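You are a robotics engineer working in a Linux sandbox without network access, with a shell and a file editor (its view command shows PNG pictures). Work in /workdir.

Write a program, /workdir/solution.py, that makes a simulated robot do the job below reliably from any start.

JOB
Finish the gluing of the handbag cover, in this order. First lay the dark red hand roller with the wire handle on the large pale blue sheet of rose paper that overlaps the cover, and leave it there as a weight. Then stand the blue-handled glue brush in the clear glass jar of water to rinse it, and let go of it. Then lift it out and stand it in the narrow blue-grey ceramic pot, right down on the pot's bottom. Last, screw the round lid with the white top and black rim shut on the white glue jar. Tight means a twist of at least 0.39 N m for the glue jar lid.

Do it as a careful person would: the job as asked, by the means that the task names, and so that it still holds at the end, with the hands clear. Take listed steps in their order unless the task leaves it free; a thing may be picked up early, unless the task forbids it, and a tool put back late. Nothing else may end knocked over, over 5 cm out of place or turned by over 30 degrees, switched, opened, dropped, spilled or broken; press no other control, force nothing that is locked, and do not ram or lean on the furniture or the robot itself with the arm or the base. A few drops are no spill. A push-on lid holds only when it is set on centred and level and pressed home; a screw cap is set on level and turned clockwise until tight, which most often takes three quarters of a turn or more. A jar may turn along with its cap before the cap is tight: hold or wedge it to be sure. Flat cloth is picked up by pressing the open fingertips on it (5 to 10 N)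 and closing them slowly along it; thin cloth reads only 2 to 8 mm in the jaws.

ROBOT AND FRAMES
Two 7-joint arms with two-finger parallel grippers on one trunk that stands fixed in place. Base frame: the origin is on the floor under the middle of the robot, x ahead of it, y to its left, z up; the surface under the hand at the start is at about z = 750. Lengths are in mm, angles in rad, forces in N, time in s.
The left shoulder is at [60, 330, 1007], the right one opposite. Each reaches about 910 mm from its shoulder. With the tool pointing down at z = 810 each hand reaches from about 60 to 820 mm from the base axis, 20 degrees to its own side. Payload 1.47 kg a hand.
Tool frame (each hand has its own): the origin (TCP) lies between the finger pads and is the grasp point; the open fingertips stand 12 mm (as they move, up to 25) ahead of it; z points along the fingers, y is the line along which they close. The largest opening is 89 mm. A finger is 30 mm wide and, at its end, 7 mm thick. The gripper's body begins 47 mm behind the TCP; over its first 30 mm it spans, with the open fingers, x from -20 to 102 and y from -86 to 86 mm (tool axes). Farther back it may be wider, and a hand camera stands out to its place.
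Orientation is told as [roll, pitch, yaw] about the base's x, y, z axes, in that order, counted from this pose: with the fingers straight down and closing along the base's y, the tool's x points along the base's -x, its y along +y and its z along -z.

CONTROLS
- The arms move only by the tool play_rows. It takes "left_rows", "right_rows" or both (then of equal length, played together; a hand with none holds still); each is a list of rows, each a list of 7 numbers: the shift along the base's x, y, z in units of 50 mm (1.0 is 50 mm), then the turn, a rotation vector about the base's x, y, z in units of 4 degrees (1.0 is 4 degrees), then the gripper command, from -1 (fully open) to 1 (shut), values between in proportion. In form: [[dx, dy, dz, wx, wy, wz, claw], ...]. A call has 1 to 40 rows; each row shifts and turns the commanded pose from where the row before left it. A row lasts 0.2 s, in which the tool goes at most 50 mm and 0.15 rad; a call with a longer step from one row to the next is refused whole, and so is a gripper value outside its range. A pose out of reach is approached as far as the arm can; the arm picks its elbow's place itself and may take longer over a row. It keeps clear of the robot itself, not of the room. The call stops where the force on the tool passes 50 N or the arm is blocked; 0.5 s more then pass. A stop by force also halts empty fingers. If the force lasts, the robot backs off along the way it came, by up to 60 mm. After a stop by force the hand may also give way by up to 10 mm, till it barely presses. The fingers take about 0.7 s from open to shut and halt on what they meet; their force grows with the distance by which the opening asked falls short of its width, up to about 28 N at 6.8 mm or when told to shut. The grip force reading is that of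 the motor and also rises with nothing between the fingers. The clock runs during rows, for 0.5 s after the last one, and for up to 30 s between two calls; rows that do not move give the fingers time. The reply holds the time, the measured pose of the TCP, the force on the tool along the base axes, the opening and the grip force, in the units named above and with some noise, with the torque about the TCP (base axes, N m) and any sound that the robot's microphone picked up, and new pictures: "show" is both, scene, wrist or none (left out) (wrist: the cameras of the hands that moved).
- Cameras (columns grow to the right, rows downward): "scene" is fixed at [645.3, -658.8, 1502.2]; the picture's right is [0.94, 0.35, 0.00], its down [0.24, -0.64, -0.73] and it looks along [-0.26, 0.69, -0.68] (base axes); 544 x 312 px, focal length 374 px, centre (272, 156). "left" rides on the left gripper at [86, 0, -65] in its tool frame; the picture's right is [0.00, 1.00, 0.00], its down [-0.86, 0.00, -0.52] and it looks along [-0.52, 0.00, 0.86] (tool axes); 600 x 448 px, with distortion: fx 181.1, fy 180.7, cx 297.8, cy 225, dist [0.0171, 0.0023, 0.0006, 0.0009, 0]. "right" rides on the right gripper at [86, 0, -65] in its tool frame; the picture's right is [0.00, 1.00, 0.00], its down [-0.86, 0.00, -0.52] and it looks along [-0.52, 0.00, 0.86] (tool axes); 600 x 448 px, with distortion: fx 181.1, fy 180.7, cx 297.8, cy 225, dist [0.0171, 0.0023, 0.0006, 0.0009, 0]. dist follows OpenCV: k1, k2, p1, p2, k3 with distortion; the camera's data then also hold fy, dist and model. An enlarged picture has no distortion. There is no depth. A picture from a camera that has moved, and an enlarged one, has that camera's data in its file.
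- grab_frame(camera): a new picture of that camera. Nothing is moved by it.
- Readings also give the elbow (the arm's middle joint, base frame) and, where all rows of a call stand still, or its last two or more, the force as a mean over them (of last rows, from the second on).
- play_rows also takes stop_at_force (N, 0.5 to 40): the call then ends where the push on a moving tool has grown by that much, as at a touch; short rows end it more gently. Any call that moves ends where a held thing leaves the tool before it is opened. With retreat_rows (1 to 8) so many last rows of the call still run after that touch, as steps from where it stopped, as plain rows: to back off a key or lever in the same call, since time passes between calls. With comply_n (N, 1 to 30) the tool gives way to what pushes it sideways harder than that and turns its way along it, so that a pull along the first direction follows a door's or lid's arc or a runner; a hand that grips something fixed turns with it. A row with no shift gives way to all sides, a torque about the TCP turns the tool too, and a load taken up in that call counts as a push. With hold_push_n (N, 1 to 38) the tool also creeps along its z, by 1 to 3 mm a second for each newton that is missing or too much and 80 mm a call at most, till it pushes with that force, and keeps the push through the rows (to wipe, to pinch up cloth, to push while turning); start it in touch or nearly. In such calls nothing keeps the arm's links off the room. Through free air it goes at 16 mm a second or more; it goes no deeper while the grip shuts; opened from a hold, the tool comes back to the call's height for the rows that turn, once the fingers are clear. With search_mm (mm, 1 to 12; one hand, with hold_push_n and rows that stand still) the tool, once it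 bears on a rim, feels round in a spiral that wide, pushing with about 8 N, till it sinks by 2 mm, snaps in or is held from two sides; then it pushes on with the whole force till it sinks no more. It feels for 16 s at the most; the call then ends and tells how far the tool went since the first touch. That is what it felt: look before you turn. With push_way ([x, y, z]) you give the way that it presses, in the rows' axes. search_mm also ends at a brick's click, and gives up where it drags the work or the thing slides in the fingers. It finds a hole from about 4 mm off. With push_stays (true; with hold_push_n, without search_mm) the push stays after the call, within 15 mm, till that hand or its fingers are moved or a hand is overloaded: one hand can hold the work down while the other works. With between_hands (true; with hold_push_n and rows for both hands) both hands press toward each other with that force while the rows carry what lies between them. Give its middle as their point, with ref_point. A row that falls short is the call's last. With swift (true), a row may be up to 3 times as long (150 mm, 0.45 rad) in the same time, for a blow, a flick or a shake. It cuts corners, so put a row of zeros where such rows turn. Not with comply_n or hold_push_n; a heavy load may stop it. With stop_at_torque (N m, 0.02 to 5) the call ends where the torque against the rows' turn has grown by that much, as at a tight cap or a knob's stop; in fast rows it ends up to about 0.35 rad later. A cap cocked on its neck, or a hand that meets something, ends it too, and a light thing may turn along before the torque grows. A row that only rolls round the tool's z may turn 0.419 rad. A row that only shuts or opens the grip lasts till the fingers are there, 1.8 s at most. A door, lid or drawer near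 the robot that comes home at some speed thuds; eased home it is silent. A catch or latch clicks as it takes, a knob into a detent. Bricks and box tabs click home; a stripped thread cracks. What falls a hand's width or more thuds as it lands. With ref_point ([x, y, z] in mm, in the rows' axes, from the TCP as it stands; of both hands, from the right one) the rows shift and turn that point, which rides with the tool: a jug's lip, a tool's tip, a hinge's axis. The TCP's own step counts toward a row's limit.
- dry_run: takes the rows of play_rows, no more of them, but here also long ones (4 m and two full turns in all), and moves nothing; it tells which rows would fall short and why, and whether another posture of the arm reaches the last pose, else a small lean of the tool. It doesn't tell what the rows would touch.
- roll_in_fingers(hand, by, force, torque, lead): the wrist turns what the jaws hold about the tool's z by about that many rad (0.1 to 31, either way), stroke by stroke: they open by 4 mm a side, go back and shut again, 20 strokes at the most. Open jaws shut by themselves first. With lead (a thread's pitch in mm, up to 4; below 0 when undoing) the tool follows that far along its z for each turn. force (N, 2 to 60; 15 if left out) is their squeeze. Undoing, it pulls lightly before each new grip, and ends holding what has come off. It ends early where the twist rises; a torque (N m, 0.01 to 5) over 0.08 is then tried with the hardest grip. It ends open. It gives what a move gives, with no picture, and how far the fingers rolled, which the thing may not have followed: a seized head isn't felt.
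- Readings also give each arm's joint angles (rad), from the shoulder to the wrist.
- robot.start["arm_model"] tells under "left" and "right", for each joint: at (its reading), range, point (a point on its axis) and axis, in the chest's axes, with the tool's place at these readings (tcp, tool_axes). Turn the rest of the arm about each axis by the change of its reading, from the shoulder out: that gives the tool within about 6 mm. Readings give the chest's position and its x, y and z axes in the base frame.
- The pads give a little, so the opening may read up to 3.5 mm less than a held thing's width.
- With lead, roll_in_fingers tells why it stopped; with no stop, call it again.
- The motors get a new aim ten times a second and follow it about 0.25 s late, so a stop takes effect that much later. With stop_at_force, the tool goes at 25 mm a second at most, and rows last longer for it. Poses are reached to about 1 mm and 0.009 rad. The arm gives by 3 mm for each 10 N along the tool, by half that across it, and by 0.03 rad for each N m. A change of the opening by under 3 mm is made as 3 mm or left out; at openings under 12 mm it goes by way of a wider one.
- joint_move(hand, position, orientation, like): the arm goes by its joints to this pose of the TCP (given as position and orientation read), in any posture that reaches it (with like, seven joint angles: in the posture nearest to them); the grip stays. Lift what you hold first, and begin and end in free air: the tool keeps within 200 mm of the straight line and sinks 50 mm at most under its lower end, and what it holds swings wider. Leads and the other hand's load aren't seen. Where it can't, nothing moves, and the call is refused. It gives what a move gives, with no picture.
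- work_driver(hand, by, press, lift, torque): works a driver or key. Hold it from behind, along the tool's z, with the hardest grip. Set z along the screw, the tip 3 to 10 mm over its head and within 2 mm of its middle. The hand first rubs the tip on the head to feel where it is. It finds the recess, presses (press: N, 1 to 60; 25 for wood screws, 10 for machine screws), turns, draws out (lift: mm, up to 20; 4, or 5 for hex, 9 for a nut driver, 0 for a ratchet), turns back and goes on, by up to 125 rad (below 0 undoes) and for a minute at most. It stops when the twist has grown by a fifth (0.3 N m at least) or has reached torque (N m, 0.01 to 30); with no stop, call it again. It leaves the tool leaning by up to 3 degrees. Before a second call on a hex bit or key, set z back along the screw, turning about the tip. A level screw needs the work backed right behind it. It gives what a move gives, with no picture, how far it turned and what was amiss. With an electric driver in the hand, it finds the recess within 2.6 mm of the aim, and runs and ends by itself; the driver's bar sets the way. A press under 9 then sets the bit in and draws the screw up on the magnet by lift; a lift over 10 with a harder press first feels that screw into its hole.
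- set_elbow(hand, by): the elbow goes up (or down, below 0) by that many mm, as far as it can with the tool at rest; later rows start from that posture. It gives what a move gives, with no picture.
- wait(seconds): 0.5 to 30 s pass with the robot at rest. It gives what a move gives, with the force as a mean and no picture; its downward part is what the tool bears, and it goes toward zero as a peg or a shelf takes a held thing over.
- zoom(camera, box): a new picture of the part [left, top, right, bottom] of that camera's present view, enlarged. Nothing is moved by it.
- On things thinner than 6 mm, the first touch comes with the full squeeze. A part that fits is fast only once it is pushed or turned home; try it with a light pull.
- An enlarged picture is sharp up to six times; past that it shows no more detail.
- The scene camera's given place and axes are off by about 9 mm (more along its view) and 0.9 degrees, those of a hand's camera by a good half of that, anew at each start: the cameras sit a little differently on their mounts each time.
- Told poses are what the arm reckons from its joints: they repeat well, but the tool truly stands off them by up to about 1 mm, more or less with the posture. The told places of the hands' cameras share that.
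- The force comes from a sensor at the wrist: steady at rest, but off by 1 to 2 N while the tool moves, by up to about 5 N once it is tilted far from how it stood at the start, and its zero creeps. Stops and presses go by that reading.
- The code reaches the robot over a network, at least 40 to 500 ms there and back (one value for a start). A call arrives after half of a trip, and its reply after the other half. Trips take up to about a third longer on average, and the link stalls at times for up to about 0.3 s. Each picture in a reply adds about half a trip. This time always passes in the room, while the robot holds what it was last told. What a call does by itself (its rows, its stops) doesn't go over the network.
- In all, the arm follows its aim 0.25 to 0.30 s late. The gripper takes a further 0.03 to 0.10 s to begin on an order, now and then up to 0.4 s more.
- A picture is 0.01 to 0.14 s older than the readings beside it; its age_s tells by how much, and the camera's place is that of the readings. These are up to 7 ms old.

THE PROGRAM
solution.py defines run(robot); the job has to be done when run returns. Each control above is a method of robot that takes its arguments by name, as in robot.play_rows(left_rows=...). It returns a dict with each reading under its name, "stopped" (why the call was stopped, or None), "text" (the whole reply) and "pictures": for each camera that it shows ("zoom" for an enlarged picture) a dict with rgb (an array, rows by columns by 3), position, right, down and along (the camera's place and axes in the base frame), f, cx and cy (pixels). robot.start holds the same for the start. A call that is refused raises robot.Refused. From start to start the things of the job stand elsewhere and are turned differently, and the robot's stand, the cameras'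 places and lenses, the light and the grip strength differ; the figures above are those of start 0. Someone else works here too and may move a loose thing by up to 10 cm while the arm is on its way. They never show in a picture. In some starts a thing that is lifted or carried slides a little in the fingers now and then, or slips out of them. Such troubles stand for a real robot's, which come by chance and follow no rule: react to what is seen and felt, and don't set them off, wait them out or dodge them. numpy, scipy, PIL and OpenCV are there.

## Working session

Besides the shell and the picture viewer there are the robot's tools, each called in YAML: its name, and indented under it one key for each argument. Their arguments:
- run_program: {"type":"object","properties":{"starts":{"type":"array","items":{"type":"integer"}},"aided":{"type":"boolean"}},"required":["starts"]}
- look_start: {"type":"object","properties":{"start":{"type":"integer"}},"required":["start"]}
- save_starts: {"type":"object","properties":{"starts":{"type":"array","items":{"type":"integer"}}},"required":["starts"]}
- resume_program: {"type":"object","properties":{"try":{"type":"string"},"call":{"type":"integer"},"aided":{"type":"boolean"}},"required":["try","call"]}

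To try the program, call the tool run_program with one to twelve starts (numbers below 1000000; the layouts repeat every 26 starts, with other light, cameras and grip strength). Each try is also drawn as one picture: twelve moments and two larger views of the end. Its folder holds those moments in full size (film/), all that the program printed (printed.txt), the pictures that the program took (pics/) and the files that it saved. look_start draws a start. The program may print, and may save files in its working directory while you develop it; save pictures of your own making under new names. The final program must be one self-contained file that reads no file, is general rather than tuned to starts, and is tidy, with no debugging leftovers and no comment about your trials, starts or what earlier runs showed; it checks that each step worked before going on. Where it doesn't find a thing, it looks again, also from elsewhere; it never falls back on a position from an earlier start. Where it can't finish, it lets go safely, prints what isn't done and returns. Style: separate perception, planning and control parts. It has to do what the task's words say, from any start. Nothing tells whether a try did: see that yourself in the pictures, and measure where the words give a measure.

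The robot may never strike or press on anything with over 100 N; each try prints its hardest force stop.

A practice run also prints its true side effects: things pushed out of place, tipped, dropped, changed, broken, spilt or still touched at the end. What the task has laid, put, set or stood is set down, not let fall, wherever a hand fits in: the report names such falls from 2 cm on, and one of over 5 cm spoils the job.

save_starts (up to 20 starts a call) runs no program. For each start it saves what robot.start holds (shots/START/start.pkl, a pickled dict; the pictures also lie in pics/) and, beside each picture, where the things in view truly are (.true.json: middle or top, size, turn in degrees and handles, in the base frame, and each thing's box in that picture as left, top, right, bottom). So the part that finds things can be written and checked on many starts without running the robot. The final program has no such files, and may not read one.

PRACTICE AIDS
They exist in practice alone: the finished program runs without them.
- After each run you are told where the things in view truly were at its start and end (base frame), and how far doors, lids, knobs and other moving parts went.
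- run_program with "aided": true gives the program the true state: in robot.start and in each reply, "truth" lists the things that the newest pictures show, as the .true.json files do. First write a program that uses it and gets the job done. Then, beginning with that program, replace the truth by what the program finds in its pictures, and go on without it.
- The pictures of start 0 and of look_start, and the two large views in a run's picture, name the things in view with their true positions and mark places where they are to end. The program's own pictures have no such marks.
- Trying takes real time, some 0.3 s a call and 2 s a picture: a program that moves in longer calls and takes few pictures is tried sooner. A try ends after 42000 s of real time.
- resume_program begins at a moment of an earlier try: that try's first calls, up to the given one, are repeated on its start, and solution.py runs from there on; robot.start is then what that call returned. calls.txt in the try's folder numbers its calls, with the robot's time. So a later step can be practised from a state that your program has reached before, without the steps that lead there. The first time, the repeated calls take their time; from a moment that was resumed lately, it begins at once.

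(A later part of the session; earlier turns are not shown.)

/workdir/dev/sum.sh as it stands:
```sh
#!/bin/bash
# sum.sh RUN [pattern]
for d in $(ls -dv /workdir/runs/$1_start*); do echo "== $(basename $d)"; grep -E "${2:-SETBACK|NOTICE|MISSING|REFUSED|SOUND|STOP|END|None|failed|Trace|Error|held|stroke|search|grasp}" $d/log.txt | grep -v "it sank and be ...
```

run_program:
  starts: [520000,260001,130002,26003,2604,1045,110,780007,910008,52009,5210,999997]

```text
start 520000: the program ran to its end; ended at 502 s after 229 calls; force stops 0; side effects: none; picture: runs/013_start520000/film.png
truly, at the start (base frame, mm): brayer middle [547.0, -90.0, 753.0], turned -78.0 degrees; rose paper middle [568.0, 147.0, 751.0], its own corners [[452.0, 203.0, 750.0], [477.0, 57.0, 750.0], [684.0, 92.0, 750.0], [659.0, 238.0, 751.0]], 100% lying open; glue brush middle [270.0, -97.0, 757.0], turned 0.0 degrees; rinse jar top [269.0, 191.0, 755.0], turned -121.0 degrees; brush pot top [287.0, -335.0, 755.0], turned -2.0 degrees; glue jar middle [394.0, -85.0, 787.0], turned -64.0 degrees; brush pot middle [287.0, -335.0, 792.0], turned -2.0 degrees; bone folder middle [485.0, -284.0, 753.0], turned -76.0 degrees; ink dauber middle [580.0, -240.0, 783.0], turned -90.0 degrees; rubber stamp middle [590.0, -325.0, 763.0], turned -78.0 degrees; eraser middle [545.0, -405.0, 756.0], turned -20.0 degrees; rinsing jar middle [269.0, 191.0, 797.0], turned -121.0 degrees; card tag middle [515.0, -485.0, 750.0], turned -84.0 degrees; rubber stamp middle [655.0, -345.0, 763.0], turned -98.0 degrees; glue jar lid middle [660.0, -164.0, 756.0], turned -90.0 degrees; brayer roller middle [597.0, -79.0, 761.0], turned to 0.0 degrees (shut 0.0, open 360.0)
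truly, at the end (base frame, mm): brayer middle [554.0, 145.0, 754.0], turned -78.0 degrees; rose paper middle [568.0, 147.0, 751.0], its own corners [[452.0, 202.0, 750.0], [477.0, 56.0, 750.0], [684.0, 91.0, 750.0], [659.0, 237.0, 751.0]], 100% lying open; glue brush middle [283.0, -351.0, 838.0], turned -17.0 degrees; rinse jar top [269.0, 191.0, 755.0], turned -121.0 degrees; brush pot top [287.0, -335.0, 755.0], turned -2.0 degrees; glue jar middle [394.0, -85.0, 787.0], turned -64.0 degrees; brush pot middle [287.0, -335.0, 792.0], turned -2.0 degrees
truly, parts that move: brayer roller turns from 0 (shut) to 360 (open) degrees: 0 at the start, -7 to 0 on the way, -3.8 at the end; handbag cover spine turns from 90 (shut) to 0 (open) degrees: -0.4 at the start, -0.4 to -0.3 on the way, -0.3 at the end; handbag cover back panel turns from 90 (shut) to 0 (open) degrees: -7.8 at the start, -7.8 to -7.8 on the way, -7.8 at the end; handbag cover top strip turns from 90 (shut) to 0 (open) degrees: 97.9 at the start, 97.9 to 97.9 on the way, 97.9 at the end; handbag cover flap turns from 90 (shut) to 0 (open) degrees: 90.3 at the start, 90.3 to 90.3 on the way, 90.3 at the end
The job is done.

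start 260001: the program ran to its end; ended at 454 s after 232 calls; force stops 0; side effects: none; picture: runs/013_start260001/film.png
truly, at the start (base frame, mm): brayer middle [597.0, -90.0, 753.0], turned -78.0 degrees; rose paper middle [618.0, 147.0, 751.0], its own corners [[502.0, 203.0, 750.0], [527.0, 57.0, 750.0], [734.0, 92.0, 750.0], [709.0, 238.0, 751.0]], 100% lying open; glue brush middle [320.0, -97.0, 757.0], turned 0.0 degrees; rinse jar top [283.0, 65.0, 755.0], turned -108.0 degrees; brush pot top [405.0, -177.0, 755.0], turned -35.0 degrees; glue jar middle [443.0, 36.0, 787.0], turned 103.0 degrees; brush pot middle [405.0, -177.0, 792.0], turned -35.0 degrees; rinsing jar middle [283.0, 65.0, 797.0], turned -108.0 degrees; handbag cover middle [641.0, 175.0, 750.0], turned -80.0 degrees; handbag cover spine middle [630.0, 238.0, 751.0], turned to -0.4 degrees (shut 90.0, open 0.0); handbag cover back panel middle [619.0, 297.0, 757.0], turned to -7.8 degrees (shut 90.0, open 0.0); bone folder middle [535.0, -284.0, 753.0], turned -76.0 degrees; ink dauber middle [630.0, -240.0, 783.0], turned -90.0 degrees; brayer roller middle [647.0, -79.0, 761.0], turned to 0.0 degrees (shut 0.0, open 360.0)
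truly, at the end (base frame, mm): brayer middle [605.0, 143.0, 754.0], turned -79.0 degrees; rose paper middle [618.0, 148.0, 751.0], its own corners [[502.0, 203.0, 750.0], [527.0, 57.0, 750.0], [734.0, 92.0, 750.0], [709.0, 238.0, 751.0]], 100% lying open; glue brush middle [401.0, -193.0, 842.0], turned -14.0 degrees; rinse jar top [283.0, 65.0, 755.0], turned -108.0 degrees; brush pot top [405.0, -177.0, 755.0], turned -35.0 degrees; glue jar middle [442.0, 36.0, 787.0], turned 102.0 degrees
truly, parts that move: handbag cover spine turns from 90 (shut) to 0 (open) degrees: -0.4 at the start, -0.4 to -0.4 on the way, -0.4 at the end; handbag cover back panel turns from 90 (shut) to 0 (open) degrees: -7.8 at the start, -7.8 to -7.8 on the way, -7.8 at the end; brayer roller turns from 0 (shut) to 360 (open) degrees: 0 at the start, -8.7 to 0 on the way, -3.8 at the end; handbag cover top strip turns from 90 (shut) to 0 (open) degrees: 97.9 at the start, 97.9 to 97.9 on the way, 97.9 at the end; handbag cover flap turns from 90 (shut) to 0 (open) degrees: 90.3 at the start, 90.3 to 90.3 on the way, 90.3 at the end
The job is done.

start 130002: the program ran to its end; ended at 627 s after 296 calls; force stops 0; side effects: none; picture: runs/013_start130002/film.png
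truly, at the start (base frame, mm): brayer middle [547.0, -90.0, 753.0], turned -78.0 degrees; rose paper middle [568.0, 147.0, 751.0], its own corners [[452.0, 203.0, 750.0], [477.0, 57.0, 750.0], [684.0, 92.0, 750.0], [659.0, 238.0, 751.0]], 100% lying open; glue brush middle [270.0, -97.0, 757.0], turned 0.0 degrees; rinse jar top [391.0, 223.0, 755.0], turned -143.0 degrees; brush pot top [211.0, -258.0, 755.0], turned -22.0 degrees; glue jar middle [381.0, -100.0, 787.0], turned -10.0 degrees; rinsing jar middle [391.0, 223.0, 797.0], turned -143.0 degrees; bone folder middle [485.0, -284.0, 753.0], turned -76.0 degrees; handbag cover middle [591.0, 175.0, 750.0], turned -80.0 degrees; ink dauber middle [580.0, -240.0, 783.0], turned -90.0 degrees; handbag cover spine middle [580.0, 238.0, 751.0], turned to -0.4 degrees (shut 90.0, open 0.0); brush pot middle [211.0, -258.0, 792.0], turned -22.0 degrees; handbag cover back panel middle [569.0, 297.0, 757.0], turned to -7.8 degrees (shut 90.0, open 0.0); rubber stamp middle [590.0, -325.0, 763.0], turned -78.0 degrees; eraser middle [545.0, -405.0, 756.0], turned -20.0 degrees; brayer roller middle [597.0, -79.0, 761.0], turned to 0.0 degrees (shut 0.0, open 360.0)
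truly, at the end (base frame, mm): brayer middle [555.0, 145.0, 754.0], turned -79.0 degrees; rose paper middle [568.0, 147.0, 751.0], its own corners [[452.0, 202.0, 750.0], [478.0, 56.0, 750.0], [685.0, 92.0, 750.0], [659.0, 238.0, 751.0]], 100% lying open; glue brush middle [223.0, -270.0, 841.0], turned 43.0 degrees; rinse jar top [391.0, 223.0, 755.0], turned -143.0 degrees; brush pot top [211.0, -258.0, 755.0], turned -22.0 degrees; glue jar middle [379.0, -100.0, 787.0], turned -12.0 degrees; brush pot middle [211.0, -258.0, 792.0], turned -22.0 degrees
truly, parts that move: handbag cover spine turns from 90 (shut) to 0 (open) degrees: -0.4 at the start, -0.4 to -0.4 on the way, -0.4 at the end; handbag cover back panel turns from 90 (shut) to 0 (open) degrees: -7.8 at the start, -7.8 to -7.8 on the way, -7.8 at the end; brayer roller turns from 0 (shut) to 360 (open) degrees: 0 at the start, -11.5 to 0 on the way, -11.5 at the end; handbag cover top strip turns from 90 (shut) to 0 (open) degrees: 97.9 at the start, 97.9 to 97.9 on the way, 97.9 at the end; handbag cover flap turns from 90 (shut) to 0 (open) degrees: 90.3 at the start, 90.3 to 90.3 on the way, 90.3 at the end
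Setback: the brush does not get down into the pot.
The job is done.

start 26003: the program ran to its end; ended at 468 s after 235 calls; force stops 0; side effects: none; picture: runs/013_start26003/film.png
truly, at the start (base frame, mm): brayer middle [547.0, -90.0, 753.0], turned -78.0 degrees; rose paper middle [568.0, 147.0, 751.0], its own corners [[452.0, 203.0, 750.0], [477.0, 57.0, 750.0], [684.0, 92.0, 750.0], [659.0, 238.0, 751.0]], 100% lying open; glue brush middle [270.0, -97.0, 757.0], turned 0.0 degrees; rinse jar top [271.0, 174.0, 755.0], turned -177.0 degrees; brush pot top [340.0, -358.0, 755.0], turned -130.0 degrees; glue jar middle [351.0, 12.0, 787.0], turned -149.0 degrees; rinsing jar middle [271.0, 174.0, 797.0], turned -177.0 degrees; handbag cover middle [591.0, 175.0, 750.0], turned -80.0 degrees; brush pot middle [340.0, -358.0, 792.0], turned -130.0 degrees; handbag cover spine middle [580.0, 238.0, 751.0], turned to -0.4 degrees (shut 90.0, open 0.0); bone folder middle [485.0, -284.0, 753.0], turned -76.0 degrees; handbag cover back panel middle [569.0, 297.0, 757.0], turned to -7.8 degrees (shut 90.0, open 0.0); ink dauber middle [580.0, -240.0, 783.0], turned -90.0 degrees; rubber stamp middle [590.0, -325.0, 763.0], turned -78.0 degrees; brayer roller middle [597.0, -79.0, 761.0], turned to 0.0 degrees (shut 0.0, open 360.0); eraser middle [545.0, -405.0, 756.0], turned -20.0 degrees
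truly, at the end (base frame, mm): brayer middle [553.0, 145.0, 754.0], turned -79.0 degrees; rose paper middle [568.0, 147.0, 751.0], its own corners [[452.0, 202.0, 750.0], [477.0, 56.0, 750.0], [684.0, 92.0, 750.0], [659.0, 238.0, 751.0]], 100% lying open; glue brush middle [343.0, -374.0, 840.0], turned 11.0 degrees; rinse jar top [271.0, 174.0, 755.0], turned -177.0 degrees; brush pot top [340.0, -358.0, 755.0], turned -130.0 degrees; glue jar middle [350.0, 12.0, 787.0], turned -146.0 degrees; brush pot middle [340.0, -358.0, 792.0], turned -130.0 degrees
truly, parts that move: handbag cover spine turns from 90 (shut) to 0 (open) degrees: -0.4 at the start, -0.4 to -0.4 on the way, -0.4 at the end; handbag cover back panel turns from 90 (shut) to 0 (open) degrees: -7.8 at the start, -7.8 to -7.8 on the way, -7.8 at the end; brayer roller turns from 0 (shut) to 360 (open) degrees: 0 at the start, -8.1 to 0 on the way, -5.5 at the end; handbag cover top strip turns from 90 (shut) to 0 (open) degrees: 97.9 at the start, 97.9 to 97.9 on the way, 97.9 at the end; handbag cover flap turns from 90 (shut) to 0 (open) degrees: 90.3 at the start, 90.3 to 90.3 on the way, 90.3 at the end; green card leaf turns from 180 (shut) to 0 (open) degrees: 158 at the start, 158 to 158 on the way, 158 at the end
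The job is done.

start 2604: the program ran to its end; ended at 520 s after 238 calls; force stops 0; side effects: none; picture: runs/013_start2604/film.png
truly, at the start (base frame, mm): brayer middle [597.0, 10.0, 753.0], turned -78.0 degrees; rose paper middle [618.0, 247.0, 751.0], its own corners [[502.0, 303.0, 750.0], [527.0, 157.0, 750.0], [734.0, 192.0, 750.0], [709.0, 338.0, 751.0]], 100% lying open; glue brush middle [320.0, 3.0, 757.0], turned 0.0 degrees; rinse jar top [380.0, 205.0, 755.0], turned -51.0 degrees; brush pot top [445.0, -350.0, 755.0], turned -29.0 degrees; glue jar middle [313.0, -166.0, 787.0], turned -110.0 degrees; rinsing jar middle [380.0, 205.0, 797.0], turned -51.0 degrees; brush pot middle [445.0, -350.0, 792.0], turned -29.0 degrees; bone folder middle [535.0, -184.0, 753.0], turned -76.0 degrees; handbag cover middle [641.0, 275.0, 750.0], turned -80.0 degrees; brayer roller middle [647.0, 21.0, 761.0], turned to 0.0 degrees (shut 0.0, open 360.0); eraser middle [595.0, -305.0, 756.0], turned -20.0 degrees; ink dauber middle [630.0, -140.0, 783.0], turned -90.0 degrees; handbag cover spine middle [630.0, 338.0, 751.0], turned to -0.4 degrees (shut 90.0, open 0.0); rubber stamp middle [640.0, -225.0, 763.0], turned -78.0 degrees; card tag middle [565.0, -385.0, 750.0], turned -84.0 degrees
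truly, at the end (base frame, mm): brayer middle [604.0, 244.0, 754.0], turned -79.0 degrees; rose paper middle [618.0, 247.0, 751.0], its own corners [[502.0, 302.0, 750.0], [527.0, 157.0, 750.0], [734.0, 191.0, 750.0], [709.0, 337.0, 751.0]], 100% lying open; glue brush middle [453.0, -364.0, 841.0], turned 31.0 degrees; rinse jar top [380.0, 205.0, 755.0], turned -51.0 degrees; brush pot top [445.0, -350.0, 755.0], turned -29.0 degrees; glue jar middle [314.0, -165.0, 787.0], turned -109.0 degrees; brush pot middle [445.0, -350.0, 792.0], turned -29.0 degrees
truly, parts that move: brayer roller turns from 0 (shut) to 360 (open) degrees: 0 at the start, -6.7 to 0 on the way, -5.4 at the end; handbag cover spine turns from 90 (shut) to 0 (open) degrees: -0.4 at the start, -0.4 to -0.3 on the way, -0.3 at the end; handbag cover back panel turns from 90 (shut) to 0 (open) degrees: -7.8 at the start, -7.9 to -7.8 on the way, -7.9 at the end; green card leaf turns from 180 (shut) to 0 (open) degrees: 158 at the start, 158 to 158 on the way, 158 at the end; handbag cover flap turns from 90 (shut) to 0 (open) degrees: 90.3 at the start, 90.3 to 90.3 on the way, 90.3 at the end; handbag cover top strip turns from 90 (shut) to 0 (open) degrees: 97.9 at the start, 97.9 to 97.9 on the way, 97.9 at the end
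Setback: the lid has slipped out of the fingers.
Setback: the lid is not to be seen.
Setback: the lid is not to be seen.
Setback: the lid is not to be seen.
Setback: the lid is not to be seen.
Setback: the lid is not to be seen.
Not done: screw the lid tight on the glue jar; check that everything is still in place.

start 1045: the program ran to its end; ended at 480 s after 248 calls; force stops 0; side effects: none; picture: runs/013_start1045/film.png
truly, at the start (base frame, mm): brayer middle [597.0, 10.0, 753.0], turned -77.0 degrees; rose paper middle [618.0, 247.0, 751.0], its own corners [[502.0, 303.0, 750.0], [527.0, 157.0, 750.0], [734.0, 192.0, 750.0], [709.0, 338.0, 751.0]], 100% lying open; glue brush middle [320.0, 3.0, 757.0], turned 0.0 degrees; rinse jar top [378.0, 300.0, 755.0], turned 6.0 degrees; brush pot top [342.0, -288.0, 755.0], turned 111.0 degrees; glue jar middle [319.0, -175.0, 787.0], turned 9.0 degrees; rinsing jar middle [378.0, 300.0, 797.0], turned 6.0 degrees; brush pot middle [342.0, -288.0, 792.0], turned 111.0 degrees; brayer roller middle [647.0, 22.0, 761.0], turned to 0.0 degrees (shut 0.0, open 360.0); bone folder middle [535.0, -184.0, 753.0], turned -76.0 degrees; handbag cover middle [641.0, 275.0, 750.0], turned -80.0 degrees; handbag cover spine middle [630.0, 338.0, 751.0], turned to -0.4 degrees (shut 90.0, open 0.0); pencil middle [707.0, 36.0, 754.0], turned -62.0 degrees; ink dauber middle [630.0, -140.0, 783.0], turned -90.0 degrees; handbag cover back panel middle [619.0, 397.0, 757.0], turned to -7.8 degrees (shut 90.0, open 0.0); eraser middle [595.0, -305.0, 756.0], turned -20.0 degrees
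truly, at the end (base frame, mm): brayer middle [605.0, 244.0, 754.0], turned -79.0 degrees; rose paper middle [618.0, 248.0, 751.0], its own corners [[502.0, 303.0, 750.0], [527.0, 157.0, 750.0], [734.0, 193.0, 750.0], [709.0, 339.0, 751.0]], 100% lying open; glue brush middle [333.0, -302.0, 843.0], turned -35.0 degrees; rinse jar top [378.0, 300.0, 755.0], turned 7.0 degrees; brush pot top [342.0, -288.0, 755.0], turned 111.0 degrees; glue jar middle [319.0, -174.0, 787.0], turned 9.0 degrees; rinsing jar middle [378.0, 300.0, 797.0], turned 7.0 degrees; brush pot middle [342.0, -288.0, 792.0], turned 111.0 degrees
truly, parts that move: brayer roller turns from 0 (shut) to 360 (open) degrees: 0 at the start, -14.1 to 0 on the way, -8.7 at the end; handbag cover spine turns from 90 (shut) to 0 (open) degrees: -0.4 at the start, -0.4 to -0.3 on the way, -0.3 at the end; handbag cover back panel turns from 90 (shut) to 0 (open) degrees: -7.8 at the start, -7.8 to -7.8 on the way, -7.8 at the end; green card leaf turns from 180 (shut) to 0 (open) degrees: 158 at the start, 158 to 158 on the way, 158 at the end; handbag cover flap turns from 90 (shut) to 0 (open) degrees: 90.3 at the start, 90.3 to 90.3 on the way, 90.3 at the end; handbag cover top strip turns from 90 (shut) to 0 (open) degrees: 97.9 at the start, 97.9 to 97.9 on the way, 97.9 at the end
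Setback: the brush is not where it was.
The job is done.

start 110: the program ran to its end; ended at 456 s after 226 calls; force stops 0; side effects: none; picture: runs/013_start110/film.png
truly, at the start (base frame, mm): brayer middle [647.0, -40.0, 753.0], turned -78.0 degrees; rose paper middle [668.0, 197.0, 751.0], its own corners [[552.0, 253.0, 750.0], [577.0, 107.0, 750.0], [784.0, 142.0, 750.0], [759.0, 288.0, 751.0]], 100% lying open; glue brush middle [370.0, -47.0, 757.0], turned 0.0 degrees; rinse jar top [375.0, 269.0, 755.0], turned 128.0 degrees; brush pot top [494.0, -360.0, 755.0], turned -95.0 degrees; glue jar middle [359.0, -245.0, 787.0], turned 144.0 degrees; brush pot middle [494.0, -360.0, 792.0], turned -95.0 degrees; bone folder middle [585.0, -234.0, 753.0], turned -76.0 degrees; rinsing jar middle [375.0, 269.0, 797.0], turned 128.0 degrees; eraser middle [645.0, -355.0, 756.0], turned -20.0 degrees; card tag middle [615.0, -435.0, 750.0], turned -84.0 degrees; rubber stamp middle [690.0, -275.0, 763.0], turned -78.0 degrees; ink dauber middle [680.0, -190.0, 783.0], turned -90.0 degrees; card tag middle [620.0, -515.0, 750.0], turned -94.0 degrees; brayer roller middle [697.0, -29.0, 761.0], turned to 0.0 degrees (shut 0.0, open 360.0); handbag cover middle [691.0, 225.0, 750.0], turned -80.0 degrees
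truly, at the end (base frame, mm): brayer middle [653.0, 193.0, 754.0], turned -79.0 degrees; rose paper middle [668.0, 197.0, 751.0], its own corners [[552.0, 253.0, 750.0], [577.0, 107.0, 750.0], [784.0, 142.0, 750.0], [759.0, 288.0, 751.0]], 100% lying open; glue brush middle [505.0, -372.0, 840.0], turned 43.0 degrees; rinse jar top [375.0, 269.0, 755.0], turned 128.0 degrees; brush pot top [494.0, -360.0, 755.0], turned -95.0 degrees; glue jar middle [359.0, -245.0, 787.0], turned 145.0 degrees; glue jar lid middle [359.0, -245.0, 820.0], turned 91.0 degrees; brush pot middle [494.0, -360.0, 792.0], turned -95.0 degrees; rinsing jar middle [375.0, 269.0, 797.0], turned 128.0 degrees
truly, parts that move: brayer roller turns from 0 (shut) to 360 (open) degrees: 0 at the start, -8.2 to 1 on the way, 1 at the end; handbag cover spine turns from 90 (shut) to 0 (open) degrees: -0.4 at the start, -0.4 to -0.4 on the way, -0.4 at the end; handbag cover back panel turns from 90 (shut) to 0 (open) degrees: -7.8 at the start, -7.8 to -7.8 on the way, -7.8 at the end; handbag cover flap turns from 90 (shut) to 0 (open) degrees: 90.3 at the start, 90.3 to 90.3 on the way, 90.3 at the end; handbag cover top strip turns from 90 (shut) to 0 (open) degrees: 97.9 at the start, 97.9 to 97.9 on the way, 97.9 at the end; green card leaf turns from 180 (shut) to 0 (open) degrees: 158 at the start, 158 to 158 on the way, 158 at the end
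The job is done.

start 780007: the program ran to its end; ended at 480 s after 226 calls; force stops 0; side effects: none; picture: runs/013_start780007/film.png
truly, at the start (base frame, mm): brayer middle [597.0, -40.0, 753.0], turned -78.0 degrees; rose paper middle [618.0, 197.0, 751.0], its own corners [[502.0, 253.0, 750.0], [527.0, 107.0, 750.0], [734.0, 142.0, 750.0], [709.0, 288.0, 751.0]], 100% lying open; glue brush middle [320.0, -47.0, 757.0], turned 0.0 degrees; rinse jar top [328.0, 144.0, 755.0], turned -124.0 degrees; brush pot top [315.0, -394.0, 755.0], turned -100.0 degrees; glue jar middle [472.0, -59.0, 787.0], turned -75.0 degrees; rinsing jar middle [328.0, 144.0, 797.0], turned -124.0 degrees; bone folder middle [535.0, -234.0, 753.0], turned -76.0 degrees; brush pot middle [315.0, -394.0, 792.0], turned -100.0 degrees; ink dauber middle [630.0, -190.0, 783.0], turned -90.0 degrees; rubber stamp middle [640.0, -275.0, 763.0], turned -78.0 degrees; eraser middle [595.0, -355.0, 756.0], turned -20.0 degrees; card tag middle [565.0, -435.0, 750.0], turned -84.0 degrees; brayer roller middle [647.0, -29.0, 761.0], turned to 0.0 degrees (shut 0.0, open 360.0); handbag cover middle [641.0, 225.0, 750.0], turned -80.0 degrees; rubber stamp middle [705.0, -295.0, 763.0], turned -98.0 degrees
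truly, at the end (base frame, mm): brayer middle [594.0, 193.0, 754.0], turned -79.0 degrees; rose paper middle [618.0, 197.0, 751.0], its own corners [[502.0, 253.0, 750.0], [526.0, 107.0, 750.0], [734.0, 142.0, 750.0], [709.0, 288.0, 751.0]], 100% lying open; glue brush middle [314.0, -410.0, 838.0], turned -5.0 degrees; rinse jar top [328.0, 144.0, 755.0], turned -124.0 degrees; brush pot top [315.0, -394.0, 755.0], turned -100.0 degrees; glue jar middle [471.0, -59.0, 787.0], turned -75.0 degrees; brush pot middle [315.0, -394.0, 792.0], turned -100.0 degrees
truly, parts that move: brayer roller turns from 0 (shut) to 360 (open) degrees: 0 at the start, -19.2 to 0 on the way, -19.2 at the end; handbag cover spine turns from 90 (shut) to 0 (open) degrees: -0.4 at the start, -0.4 to -0.3 on the way, -0.3 at the end; handbag cover back panel turns from 90 (shut) to 0 (open) degrees: -7.8 at the start, -7.9 to -7.8 on the way, -7.9 at the end; handbag cover top strip turns from 90 (shut) to 0 (open) degrees: 97.9 at the start, 97.9 to 97.9 on the way, 97.9 at the end; handbag cover flap turns from 90 (shut) to 0 (open) degrees: 90.3 at the start, 90.3 to 90.3 on the way, 90.3 at the end; green card leaf turns from 180 (shut) to 0 (open) degrees: 158 at the start, 158 to 158 on the way, 158 at the end
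The job is done.

start 910008: the program ran to its end; ended at 488 s after 242 calls; force stops 0; side effects: none; picture: runs/013_start910008/film.png
truly, at the start (base frame, mm): brayer middle [597.0, -90.0, 753.0], turned -78.0 degrees; rose paper middle [618.0, 147.0, 751.0], its own corners [[502.0, 203.0, 750.0], [527.0, 57.0, 750.0], [734.0, 92.0, 750.0], [709.0, 238.0, 751.0]], 100% lying open; glue brush middle [320.0, -97.0, 757.0], turned 0.0 degrees; rinse jar top [313.0, 122.0, 755.0], turned -159.0 degrees; brush pot top [468.0, -107.0, 755.0], turned -51.0 degrees; glue jar middle [403.0, -370.0, 787.0], turned -32.0 degrees; rinsing jar middle [313.0, 122.0, 797.0], turned -159.0 degrees; brush pot middle [468.0, -107.0, 792.0], turned -51.0 degrees; bone folder middle [535.0, -284.0, 753.0], turned -76.0 degrees; ink dauber middle [630.0, -240.0, 783.0], turned -90.0 degrees; handbag cover middle [641.0, 175.0, 750.0], turned -80.0 degrees; handbag cover spine middle [630.0, 238.0, 751.0], turned to -0.4 degrees (shut 90.0, open 0.0); rubber stamp middle [640.0, -325.0, 763.0], turned -78.0 degrees; eraser middle [595.0, -405.0, 756.0], turned -20.0 degrees; brayer roller middle [647.0, -79.0, 761.0], turned to 0.0 degrees (shut 0.0, open 360.0); handbag cover back panel middle [619.0, 297.0, 757.0], turned to -7.8 degrees (shut 90.0, open 0.0)
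truly, at the end (base frame, mm): brayer middle [598.0, 144.0, 754.0], turned -79.0 degrees; rose paper middle [618.0, 147.0, 751.0], its own corners [[502.0, 203.0, 750.0], [527.0, 57.0, 750.0], [734.0, 92.0, 750.0], [709.0, 238.0, 751.0]], 100% lying open; glue brush middle [484.0, -105.0, 841.0], turned 97.0 degrees; rinse jar top [313.0, 122.0, 755.0], turned -159.0 degrees; brush pot top [468.0, -107.0, 755.0], turned -51.0 degrees; glue jar middle [403.0, -371.0, 787.0], turned -31.0 degrees; glue jar lid middle [403.0, -371.0, 820.0], turned 70.0 degrees
truly, parts that move: handbag cover spine turns from 90 (shut) to 0 (open) degrees: -0.4 at the start, -0.4 to -0.4 on the way, -0.4 at the end; brayer roller turns from 0 (shut) to 360 (open) degrees: 0 at the start, -12.3 to 0 on the way, -8.8 at the end; handbag cover back panel turns from 90 (shut) to 0 (open) degrees: -7.8 at the start, -7.8 to -7.8 on the way, -7.8 at the end; handbag cover top strip turns from 90 (shut) to 0 (open) degrees: 97.9 at the start, 97.9 to 97.9 on the way, 97.9 at the end; handbag cover flap turns from 90 (shut) to 0 (open) degrees: 90.3 at the start, 90.3 to 90.3 on the way, 90.3 at the end; green card leaf turns from 180 (shut) to 0 (open) degrees: 158 at the start, 158 to 158 on the way, 158 at the end
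The job is done.

start 52009: the program ran to its end; ended at 504 s after 229 calls; force stops 0; side effects: none; picture: runs/013_start52009/film.png
truly, at the start (base frame, mm): brayer middle [647.0, -40.0, 753.0], turned -78.0 degrees; rose paper middle [668.0, 197.0, 751.0], its own corners [[552.0, 253.0, 750.0], [577.0, 107.0, 750.0], [784.0, 142.0, 750.0], [759.0, 288.0, 751.0]], 100% lying open; glue brush middle [370.0, -47.0, 757.0], turned 0.0 degrees; rinse jar top [515.0, 358.0, 755.0], turned 65.0 degrees; brush pot top [506.0, -378.0, 755.0], turned 76.0 degrees; glue jar middle [502.0, -247.0, 787.0], turned -121.0 degrees; rinsing jar middle [515.0, 358.0, 797.0], turned 65.0 degrees; brush pot middle [506.0, -378.0, 792.0], turned 76.0 degrees; bone folder middle [585.0, -234.0, 753.0], turned -76.0 degrees; ink dauber middle [680.0, -190.0, 783.0], turned -90.0 degrees; handbag cover middle [691.0, 225.0, 750.0], turned -80.0 degrees; handbag cover spine middle [680.0, 288.0, 751.0], turned to -0.4 degrees (shut 90.0, open 0.0); handbag cover back panel middle [669.0, 347.0, 757.0], turned to -7.8 degrees (shut 90.0, open 0.0); rubber stamp middle [690.0, -275.0, 763.0], turned -78.0 degrees; eraser middle [645.0, -355.0, 756.0], turned -20.0 degrees; brayer roller middle [697.0, -29.0, 761.0], turned to 0.0 degrees (shut 0.0, open 360.0)
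truly, at the end (base frame, mm): brayer middle [653.0, 194.0, 754.0], turned -78.0 degrees; rose paper middle [668.0, 197.0, 751.0], its own corners [[552.0, 253.0, 750.0], [577.0, 107.0, 750.0], [784.0, 142.0, 750.0], [759.0, 288.0, 751.0]], 100% lying open; glue brush middle [510.0, -394.0, 840.0], turned 19.0 degrees; rinse jar top [515.0, 358.0, 755.0], turned 65.0 degrees; brush pot top [506.0, -378.0, 755.0], turned 76.0 degrees; glue jar middle [503.0, -246.0, 787.0], turned -122.0 degrees; brush pot middle [506.0, -378.0, 792.0], turned 76.0 degrees; rinsing jar middle [515.0, 358.0, 797.0], turned 65.0 degrees
truly, parts that move: handbag cover spine turns from 90 (shut) to 0 (open) degrees: -0.4 at the start, -0.4 to -0.3 on the way, -0.3 at the end; handbag cover back panel turns from 90 (shut) to 0 (open) degrees: -7.8 at the start, -7.8 to -7.8 on the way, -7.8 at the end; brayer roller turns from 0 (shut) to 360 (open) degrees: 0 at the start, -10.6 to 0 on the way, -5.4 at the end; handbag cover flap turns from 90 (shut) to 0 (open) degrees: 90.3 at the start, 90.3 to 90.3 on the way, 90.3 at the end; handbag cover top strip turns from 90 (shut) to 0 (open) degrees: 97.9 at the start, 97.9 to 97.9 on the way, 97.9 at the end; green card leaf turns from 180 (shut) to 0 (open) degrees: 158 at the start, 158 to 158 on the way, 158 at the end
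The job is done.

start 5210: the program ran to its end; ended at 564 s after 232 calls; force stops 0; side effects: none; picture: runs/013_start5210/film.png
truly, at the start (base frame, mm): brayer middle [597.0, -40.0, 753.0], turned -78.0 degrees; rose paper middle [618.0, 197.0, 751.0], its own corners [[502.0, 253.0, 750.0], [527.0, 107.0, 750.0], [734.0, 142.0, 750.0], [709.0, 288.0, 751.0]], 100% lying open; glue brush middle [320.0, -47.0, 757.0], turned 0.0 degrees; rinse jar top [391.0, 120.0, 755.0], turned 161.0 degrees; brush pot top [401.0, -346.0, 755.0], turned 4.0 degrees; glue jar middle [397.0, -259.0, 787.0], turned 53.0 degrees; brush pot middle [401.0, -346.0, 792.0], turned 4.0 degrees; rinsing jar middle [391.0, 120.0, 797.0], turned 161.0 degrees; bone folder middle [535.0, -234.0, 753.0], turned -76.0 degrees; eraser middle [595.0, -355.0, 756.0], turned -20.0 degrees; card tag middle [565.0, -435.0, 750.0], turned -84.0 degrees; rubber stamp middle [640.0, -275.0, 763.0], turned -78.0 degrees; ink dauber middle [630.0, -190.0, 783.0], turned -90.0 degrees; card tag middle [570.0, -515.0, 750.0], turned -94.0 degrees; rubber stamp middle [705.0, -295.0, 763.0], turned -98.0 degrees; green card leaf middle [710.0, -472.0, 764.0], turned to 158.0 degrees (shut 180.0, open 0.0)
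truly, at the end (base frame, mm): brayer middle [604.0, 194.0, 754.0], turned -79.0 degrees; rose paper middle [618.0, 197.0, 751.0], its own corners [[502.0, 252.0, 750.0], [527.0, 107.0, 750.0], [734.0, 142.0, 750.0], [709.0, 288.0, 751.0]], 100% lying open; glue brush middle [411.0, -359.0, 843.0], turned 41.0 degrees; rinse jar top [391.0, 120.0, 755.0], turned 161.0 degrees; brush pot top [401.0, -346.0, 755.0], turned 4.0 degrees; glue jar middle [397.0, -258.0, 787.0], turned 52.0 degrees; brush pot middle [401.0, -346.0, 792.0], turned 4.0 degrees; glue jar lid middle [397.0, -258.0, 820.0], turned 94.0 degrees
truly, parts that move: green card leaf turns from 180 (shut) to 0 (open) degrees: 158 at the start, 158 to 158 on the way, 158 at the end; handbag cover spine turns from 90 (shut) to 0 (open) degrees: -0.4 at the start, -0.4 to -0.4 on the way, -0.4 at the end; handbag cover back panel turns from 90 (shut) to 0 (open) degrees: -7.8 at the start, -7.8 to -7.8 on the way, -7.8 at the end; brayer roller turns from 0 (shut) to 360 (open) degrees: 0 at the start, -8.2 to 0 on the way, -6.9 at the end; handbag cover top strip turns from 90 (shut) to 0 (open) degrees: 97.9 at the start, 97.9 to 97.9 on the way, 97.9 at the end; handbag cover flap turns from 90 (shut) to 0 (open) degrees: 90.3 at the start, 90.3 to 90.3 on the way, 90.3 at the end
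The job is done.

start 999997: the program ran to its end; ended at 517 s after 234 calls; force stops 0; side effects: none; picture: runs/013_start999997/film.png
truly, at the start (base frame, mm): brayer middle [547.0, -90.0, 753.0], turned -78.0 degrees; rose paper middle [568.0, 147.0, 751.0], its own corners [[452.0, 203.0, 750.0], [477.0, 57.0, 750.0], [684.0, 92.0, 750.0], [659.0, 238.0, 751.0]], 100% lying open; glue brush middle [270.0, -97.0, 757.0], turned 0.0 degrees; rinse jar top [358.0, 186.0, 755.0], turned 29.0 degrees; brush pot top [382.0, -109.0, 755.0], turned 0.0 degrees; glue jar middle [249.0, -235.0, 787.0], turned -7.0 degrees; rinsing jar middle [358.0, 186.0, 797.0], turned 29.0 degrees; handbag cover middle [591.0, 175.0, 750.0], turned -80.0 degrees; brush pot middle [382.0, -109.0, 792.0], turned 0.0 degrees; handbag cover spine middle [580.0, 238.0, 751.0], turned to -0.4 degrees (shut 90.0, open 0.0); bone folder middle [485.0, -284.0, 753.0], turned -76.0 degrees; handbag cover back panel middle [569.0, 297.0, 757.0], turned to -7.8 degrees (shut 90.0, open 0.0); ink dauber middle [580.0, -240.0, 783.0], turned -90.0 degrees; brayer roller middle [597.0, -79.0, 761.0], turned to 0.0 degrees (shut 0.0, open 360.0); rubber stamp middle [590.0, -325.0, 763.0], turned -78.0 degrees; eraser middle [545.0, -405.0, 756.0], turned -20.0 degrees
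truly, at the end (base frame, mm): brayer middle [547.0, 145.0, 754.0], turned -79.0 degrees; rose paper middle [568.0, 147.0, 751.0], its own corners [[452.0, 201.0, 750.0], [478.0, 56.0, 750.0], [685.0, 93.0, 750.0], [659.0, 238.0, 751.0]], 100% lying open; glue brush middle [398.0, -111.0, 841.0], turned 80.0 degrees; rinse jar top [358.0, 186.0, 755.0], turned 29.0 degrees; brush pot top [382.0, -109.0, 755.0], turned 0.0 degrees; glue jar middle [249.0, -234.0, 787.0], turned -13.0 degrees; glue jar lid middle [249.0, -234.0, 820.0], turned 111.0 degrees
truly, parts that move: handbag cover spine turns from 90 (shut) to 0 (open) degrees: -0.4 at the start, -0.4 to -0.4 on the way, -0.4 at the end; handbag cover back panel turns from 90 (shut) to 0 (open) degrees: -7.8 at the start, -7.8 to -7.8 on the way, -7.8 at the end; brayer roller turns from 0 (shut) to 360 (open) degrees: 0 at the start, -10.4 to 0 on the way, -8.1 at the end; handbag cover top strip turns from 90 (shut) to 0 (open) degrees: 97.9 at the start, 97.9 to 97.9 on the way, 97.9 at the end; handbag cover flap turns from 90 (shut) to 0 (open) degrees: 90.3 at the start, 90.3 to 90.3 on the way, 90.3 at the end
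The job is done.
```

```bash
cd /workdir; dev/sum.sh 013 "SETBACK|NOTICE|MISSING|REFUSED|SOUND|STOP|None|failed|Trace|Error" 260; tail -42 runs/013_start2604/log.txt | cut -c1-230
```

```text
== 013_start110
143  review glass v [18] moved None m0.00  
218  review pot v [39] moved None m0.05  
== 013_start1045
140  review glass v [18] moved None m0.00  
227  review brush v [43, 45] moved None m0.36  [ 340.6 -301.5  900.7] az78/6.0
227  review brush v [47] moved None m0.26  [ 340.3 -300.2  900.7] az78/6.0
227 SETBACK the brush is not where it was call 115
258 survey v 48 paper 1.6[618. 246. 750.] glass 3.6[380. 300. 750.] pot 2.3[ 341. -288.  750.] jar 2.1[ 318. -174.  750.] roller 3.7[655. 253. 750.] lid 1.8[709. -64. 750.] MISSING
288 survey v 56 paper 1.7[618. 247. 750.] glass 3.8[379. 300. 750.] pot 2.2[ 342. -288.  750.] jar 2.1[ 319. -175.  750.] roller 2.9[654. 254. 750.] lid 1.8[709. -63. 750.] MISSING
== 013_start2604
150  review glass v [18] moved None m0.00  
322 STOP 147 stopped in row 17 (right hand): the held thing left the tool; the commanded pose is now the measured one
322 SOUND heard: thud
322  move failed [ 473.4 -159.3  890. ] az131/22.1 for [ 314.8 -165.6  863.4] az161/22.0 [0.36, 0.15, -0.13, 2.09, 0.4, 1.12, 0.87] [-0.6  0.5 -1.2]
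322 SETBACK the lid has slipped out of the fingers call 147
368 survey v 57 paper 1.6[618. 246. 750.] glass 3.6[381. 205. 750.] pot 2.6[ 444. -350.  750.] jar 2.3[ 313. -164.  750.] roller 3.8[654. 253. 750.] brush 4.3[ 460. -377.  893.] MISSING
368  review lid v [64] moved None m0.00  
368  review lid v [66] moved None m0.01  
368 SETBACK the lid is not to be seen call 172
405 survey v 67 paper 1.6[619. 246. 750.] glass 3.9[381. 206. 750.] pot 2.1[ 444. -350.  750.] jar 2.1[ 314. -164.  750.] roller 3.8[654. 254. 750.] brush 3.6[ 460. -377.  893.] MISSING
405 SETBACK the lid is not to be seen call 188
442 survey v 73 paper 1.6[619. 246. 750.] glass 4.1[381. 206. 750.] pot 2.5[ 444. -351.  750.] jar 2.1[ 313. -164.  750.] roller 4.3[655. 253. 750.] brush 4.2[ 460. -377.  893.] MISSING
442 SETBACK the lid is not to be seen call 204
478 survey v 79 paper 1.6[618. 246. 750.] glass 3.6[381. 205. 750.] pot 2.7[ 444. -350.  750.] jar 2.2[ 314. -165.  750.] roller 3.6[654. 253. 750.] brush 3.9[ 460. -377.  893.] MISSING
478 SETBACK the lid is not to be seen call 220
513 survey v 85 paper 1.6[619. 246. 750.] glass 3.9[381. 206. 750.] pot 2.3[ 445. -350.  750.] jar 2.2[ 314. -164.  750.] roller 3.8[654. 254. 750.] brush 3.4[ 460. -376.  893.] MISSING
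513 SETBACK the lid is not to be seen call 236
== 013_start5210
166  review glass v [18] moved None m0.00  
== 013_start26003
143  review glass v [18] moved None m0.00  
151  review glass v [23] moved None m0.34  
== 013_start52009
158  review glass v [18] moved None m0.00  
240  review pot v [39] moved None m0.14  
== 013_start130002
140  review glass v [18] moved None m0.00  
241 SETBACK the brush does not get down into the pot call 121
== 013_start260001
141  review glass v [18] moved None m0.00  
149  review glass v [23] moved None m0.02  
== 013_start520000
157  review glass v [18] moved None m0.00  
167  review glass v [23] moved None m0.07  
== 013_start780007
148  review glass v [18] moved None m0.00  
== 013_start910008
148  review glass v [18] moved None m0.00  
== 013_start999997
150  review glass v [18] moved None m0.00  
159  review glass v [23] moved None m0.03  
216  review glass v [36, 38] moved 0.4 m2.30  
216  review brush v [36, 38] moved 1.2 m8.32  [426.6 205.  878.2] az177/30.8
220  feel False off [-0.3 -0.5  0.8] F [ 0.2 -0.4 -0.5]
221  grasp brush gap 9.6 F [ 0.3 -0.4 -0.4] 27.6
224 CARRY brush [ 446.8 -351.4  907.6] az-40/38.9 top 1039 cost 0.4 call 100
231  held brush v [39, 41] m2.73 shift [-0.7 -0.2 -0.9] turn [ 0.1  2.  -0.1]  > 
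231  review pot v [39] moved 1.5 m1.98  
239  feel True off [ 0.6  0.4 -2.5] F [ 1.7 -0.5  0. ]
239  review pot v [42] moved 0.4 m2.45  
244  review pot v [43, 45] moved 0.3 m1.90  
244  review brush v [43, 45] moved 20.5 m3.05  [ 460.2 -376.5  894.6] az123/16.7
279 survey v 46 paper 1.6[619. 246. 750.] glass 4.1[381. 205. 750.] pot 2.4[ 445. -350.  750.] jar 2.2[ 313. -166.  750.] roller 4.3[654. 254. 750.] brush 5.1[ 460. -377.  894.] lid 1.8[709. -63. 750.] 
279 TAKE jar left [ 305.  -157.9  784.1] az-45/65.0 cost 0.5 call 128 (0s)
293  review jar v [52] moved 1.8 m2.30  
294  review jar v [53] moved 0.3 m2.31  
298  feel False off [0.8 0.2 1.3] F [-0.8 -1.1 -0.1]
299  grasp jar gap 66.0 F [-0.8 -1.2 -0.2] 27.7
299  review jar v [54] moved 1.0 m2.32  
299 TAKE lid right [709.5 -63.1 775.9] az72/22.0 cost 3.6 call 137 (2s)
309  review lid v [55] moved 0.5 m1.61  
311  review lid v [56] moved 0.3 m1.57  
316  feel True off [ 0.7  0.1 -2.8] F [-0.2 -0.2 -0.1]
318  grasp lid gap 61.6 F [-0.1 -0.1 -1.4] 27.8
318 CARRY lid [ 314.8 -165.6  863.4] az161/22.0 top 898 cost 2.5 call 146
322 STOP 147 stopped in row 17 (right hand): the held thing left the tool; the commanded pose is now the measured one
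322 SOUND heard: thud
322  move failed [ 473.4 -159.3  890. ] az131/22.1 for [ 314.8 -165.6  863.4] az161/22.0 [0.36, 0.15, -0.13, 2.09, 0.4, 1.12, 0.87] [-0.6  0.5 -1.2]
322 SETBACK the lid has slipped out of the fingers call 147
329  feel False off [-0.2  0.1  0. ] F [-1.3 -1.2 -0.3]
368 survey v 57 paper 1.6[618. 246. 750.] glass 3.6[381. 205. 750.] pot 2.6[ 444. -350.  750.] jar 2.3[ 313. -164.  750.] roller 3.8[654. 253. 750.] brush 4.3[ 460. -377.  893.] MISSING
368  review lid v [64] moved None m0.00  
368  review lid v [66] moved None m0.01  
368 SETBACK the lid is not to be seen call 172
405 survey v 67 paper 1.6[619. 246. 750.] glass 3.9[381. 206. 750.] pot 2.1[ 444. -350.  750.] jar 2.1[ 314. -164.  750.] roller 3.8[654. 254. 750.] brush 3.6[ 460. -377.  893.] MISSING
405 SETBACK the lid is not to be seen call 188
442 survey v 73 paper 1.6[619. 246. 750.] glass 4.1[381. 206. 750.] pot 2.5[ 444. -351.  750.] jar 2.1[ 313. -164.  750.] roller 4.3[655. 253. 750.] brush 4.2[ 460. -377.  893.] MISSING
442 SETBACK the lid is not to be seen call 204
478 survey v 79 paper 1.6[618. 246. 750.] glass 3.6[381. 205. 750.] pot 2.7[ 444. -350.  750.] jar 2.2[ 314. -165.  750.] roller 3.6[654. 253. 750.] brush 3.9[ 460. -377.  893.] MISSING
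478 SETBACK the lid is not to be seen call 220
513 survey v 85 paper 1.6[619. 246. 750.] glass 3.9[381. 206. 750.] pot 2.3[ 445. -350.  750.] jar 2.2[ 314. -164.  750.] roller 3.8[654. 254. 750.] brush 3.4[ 460. -376.  893.] MISSING
513 SETBACK the lid is not to be seen call 236
520 END calls 238 views 91 real 879s
```

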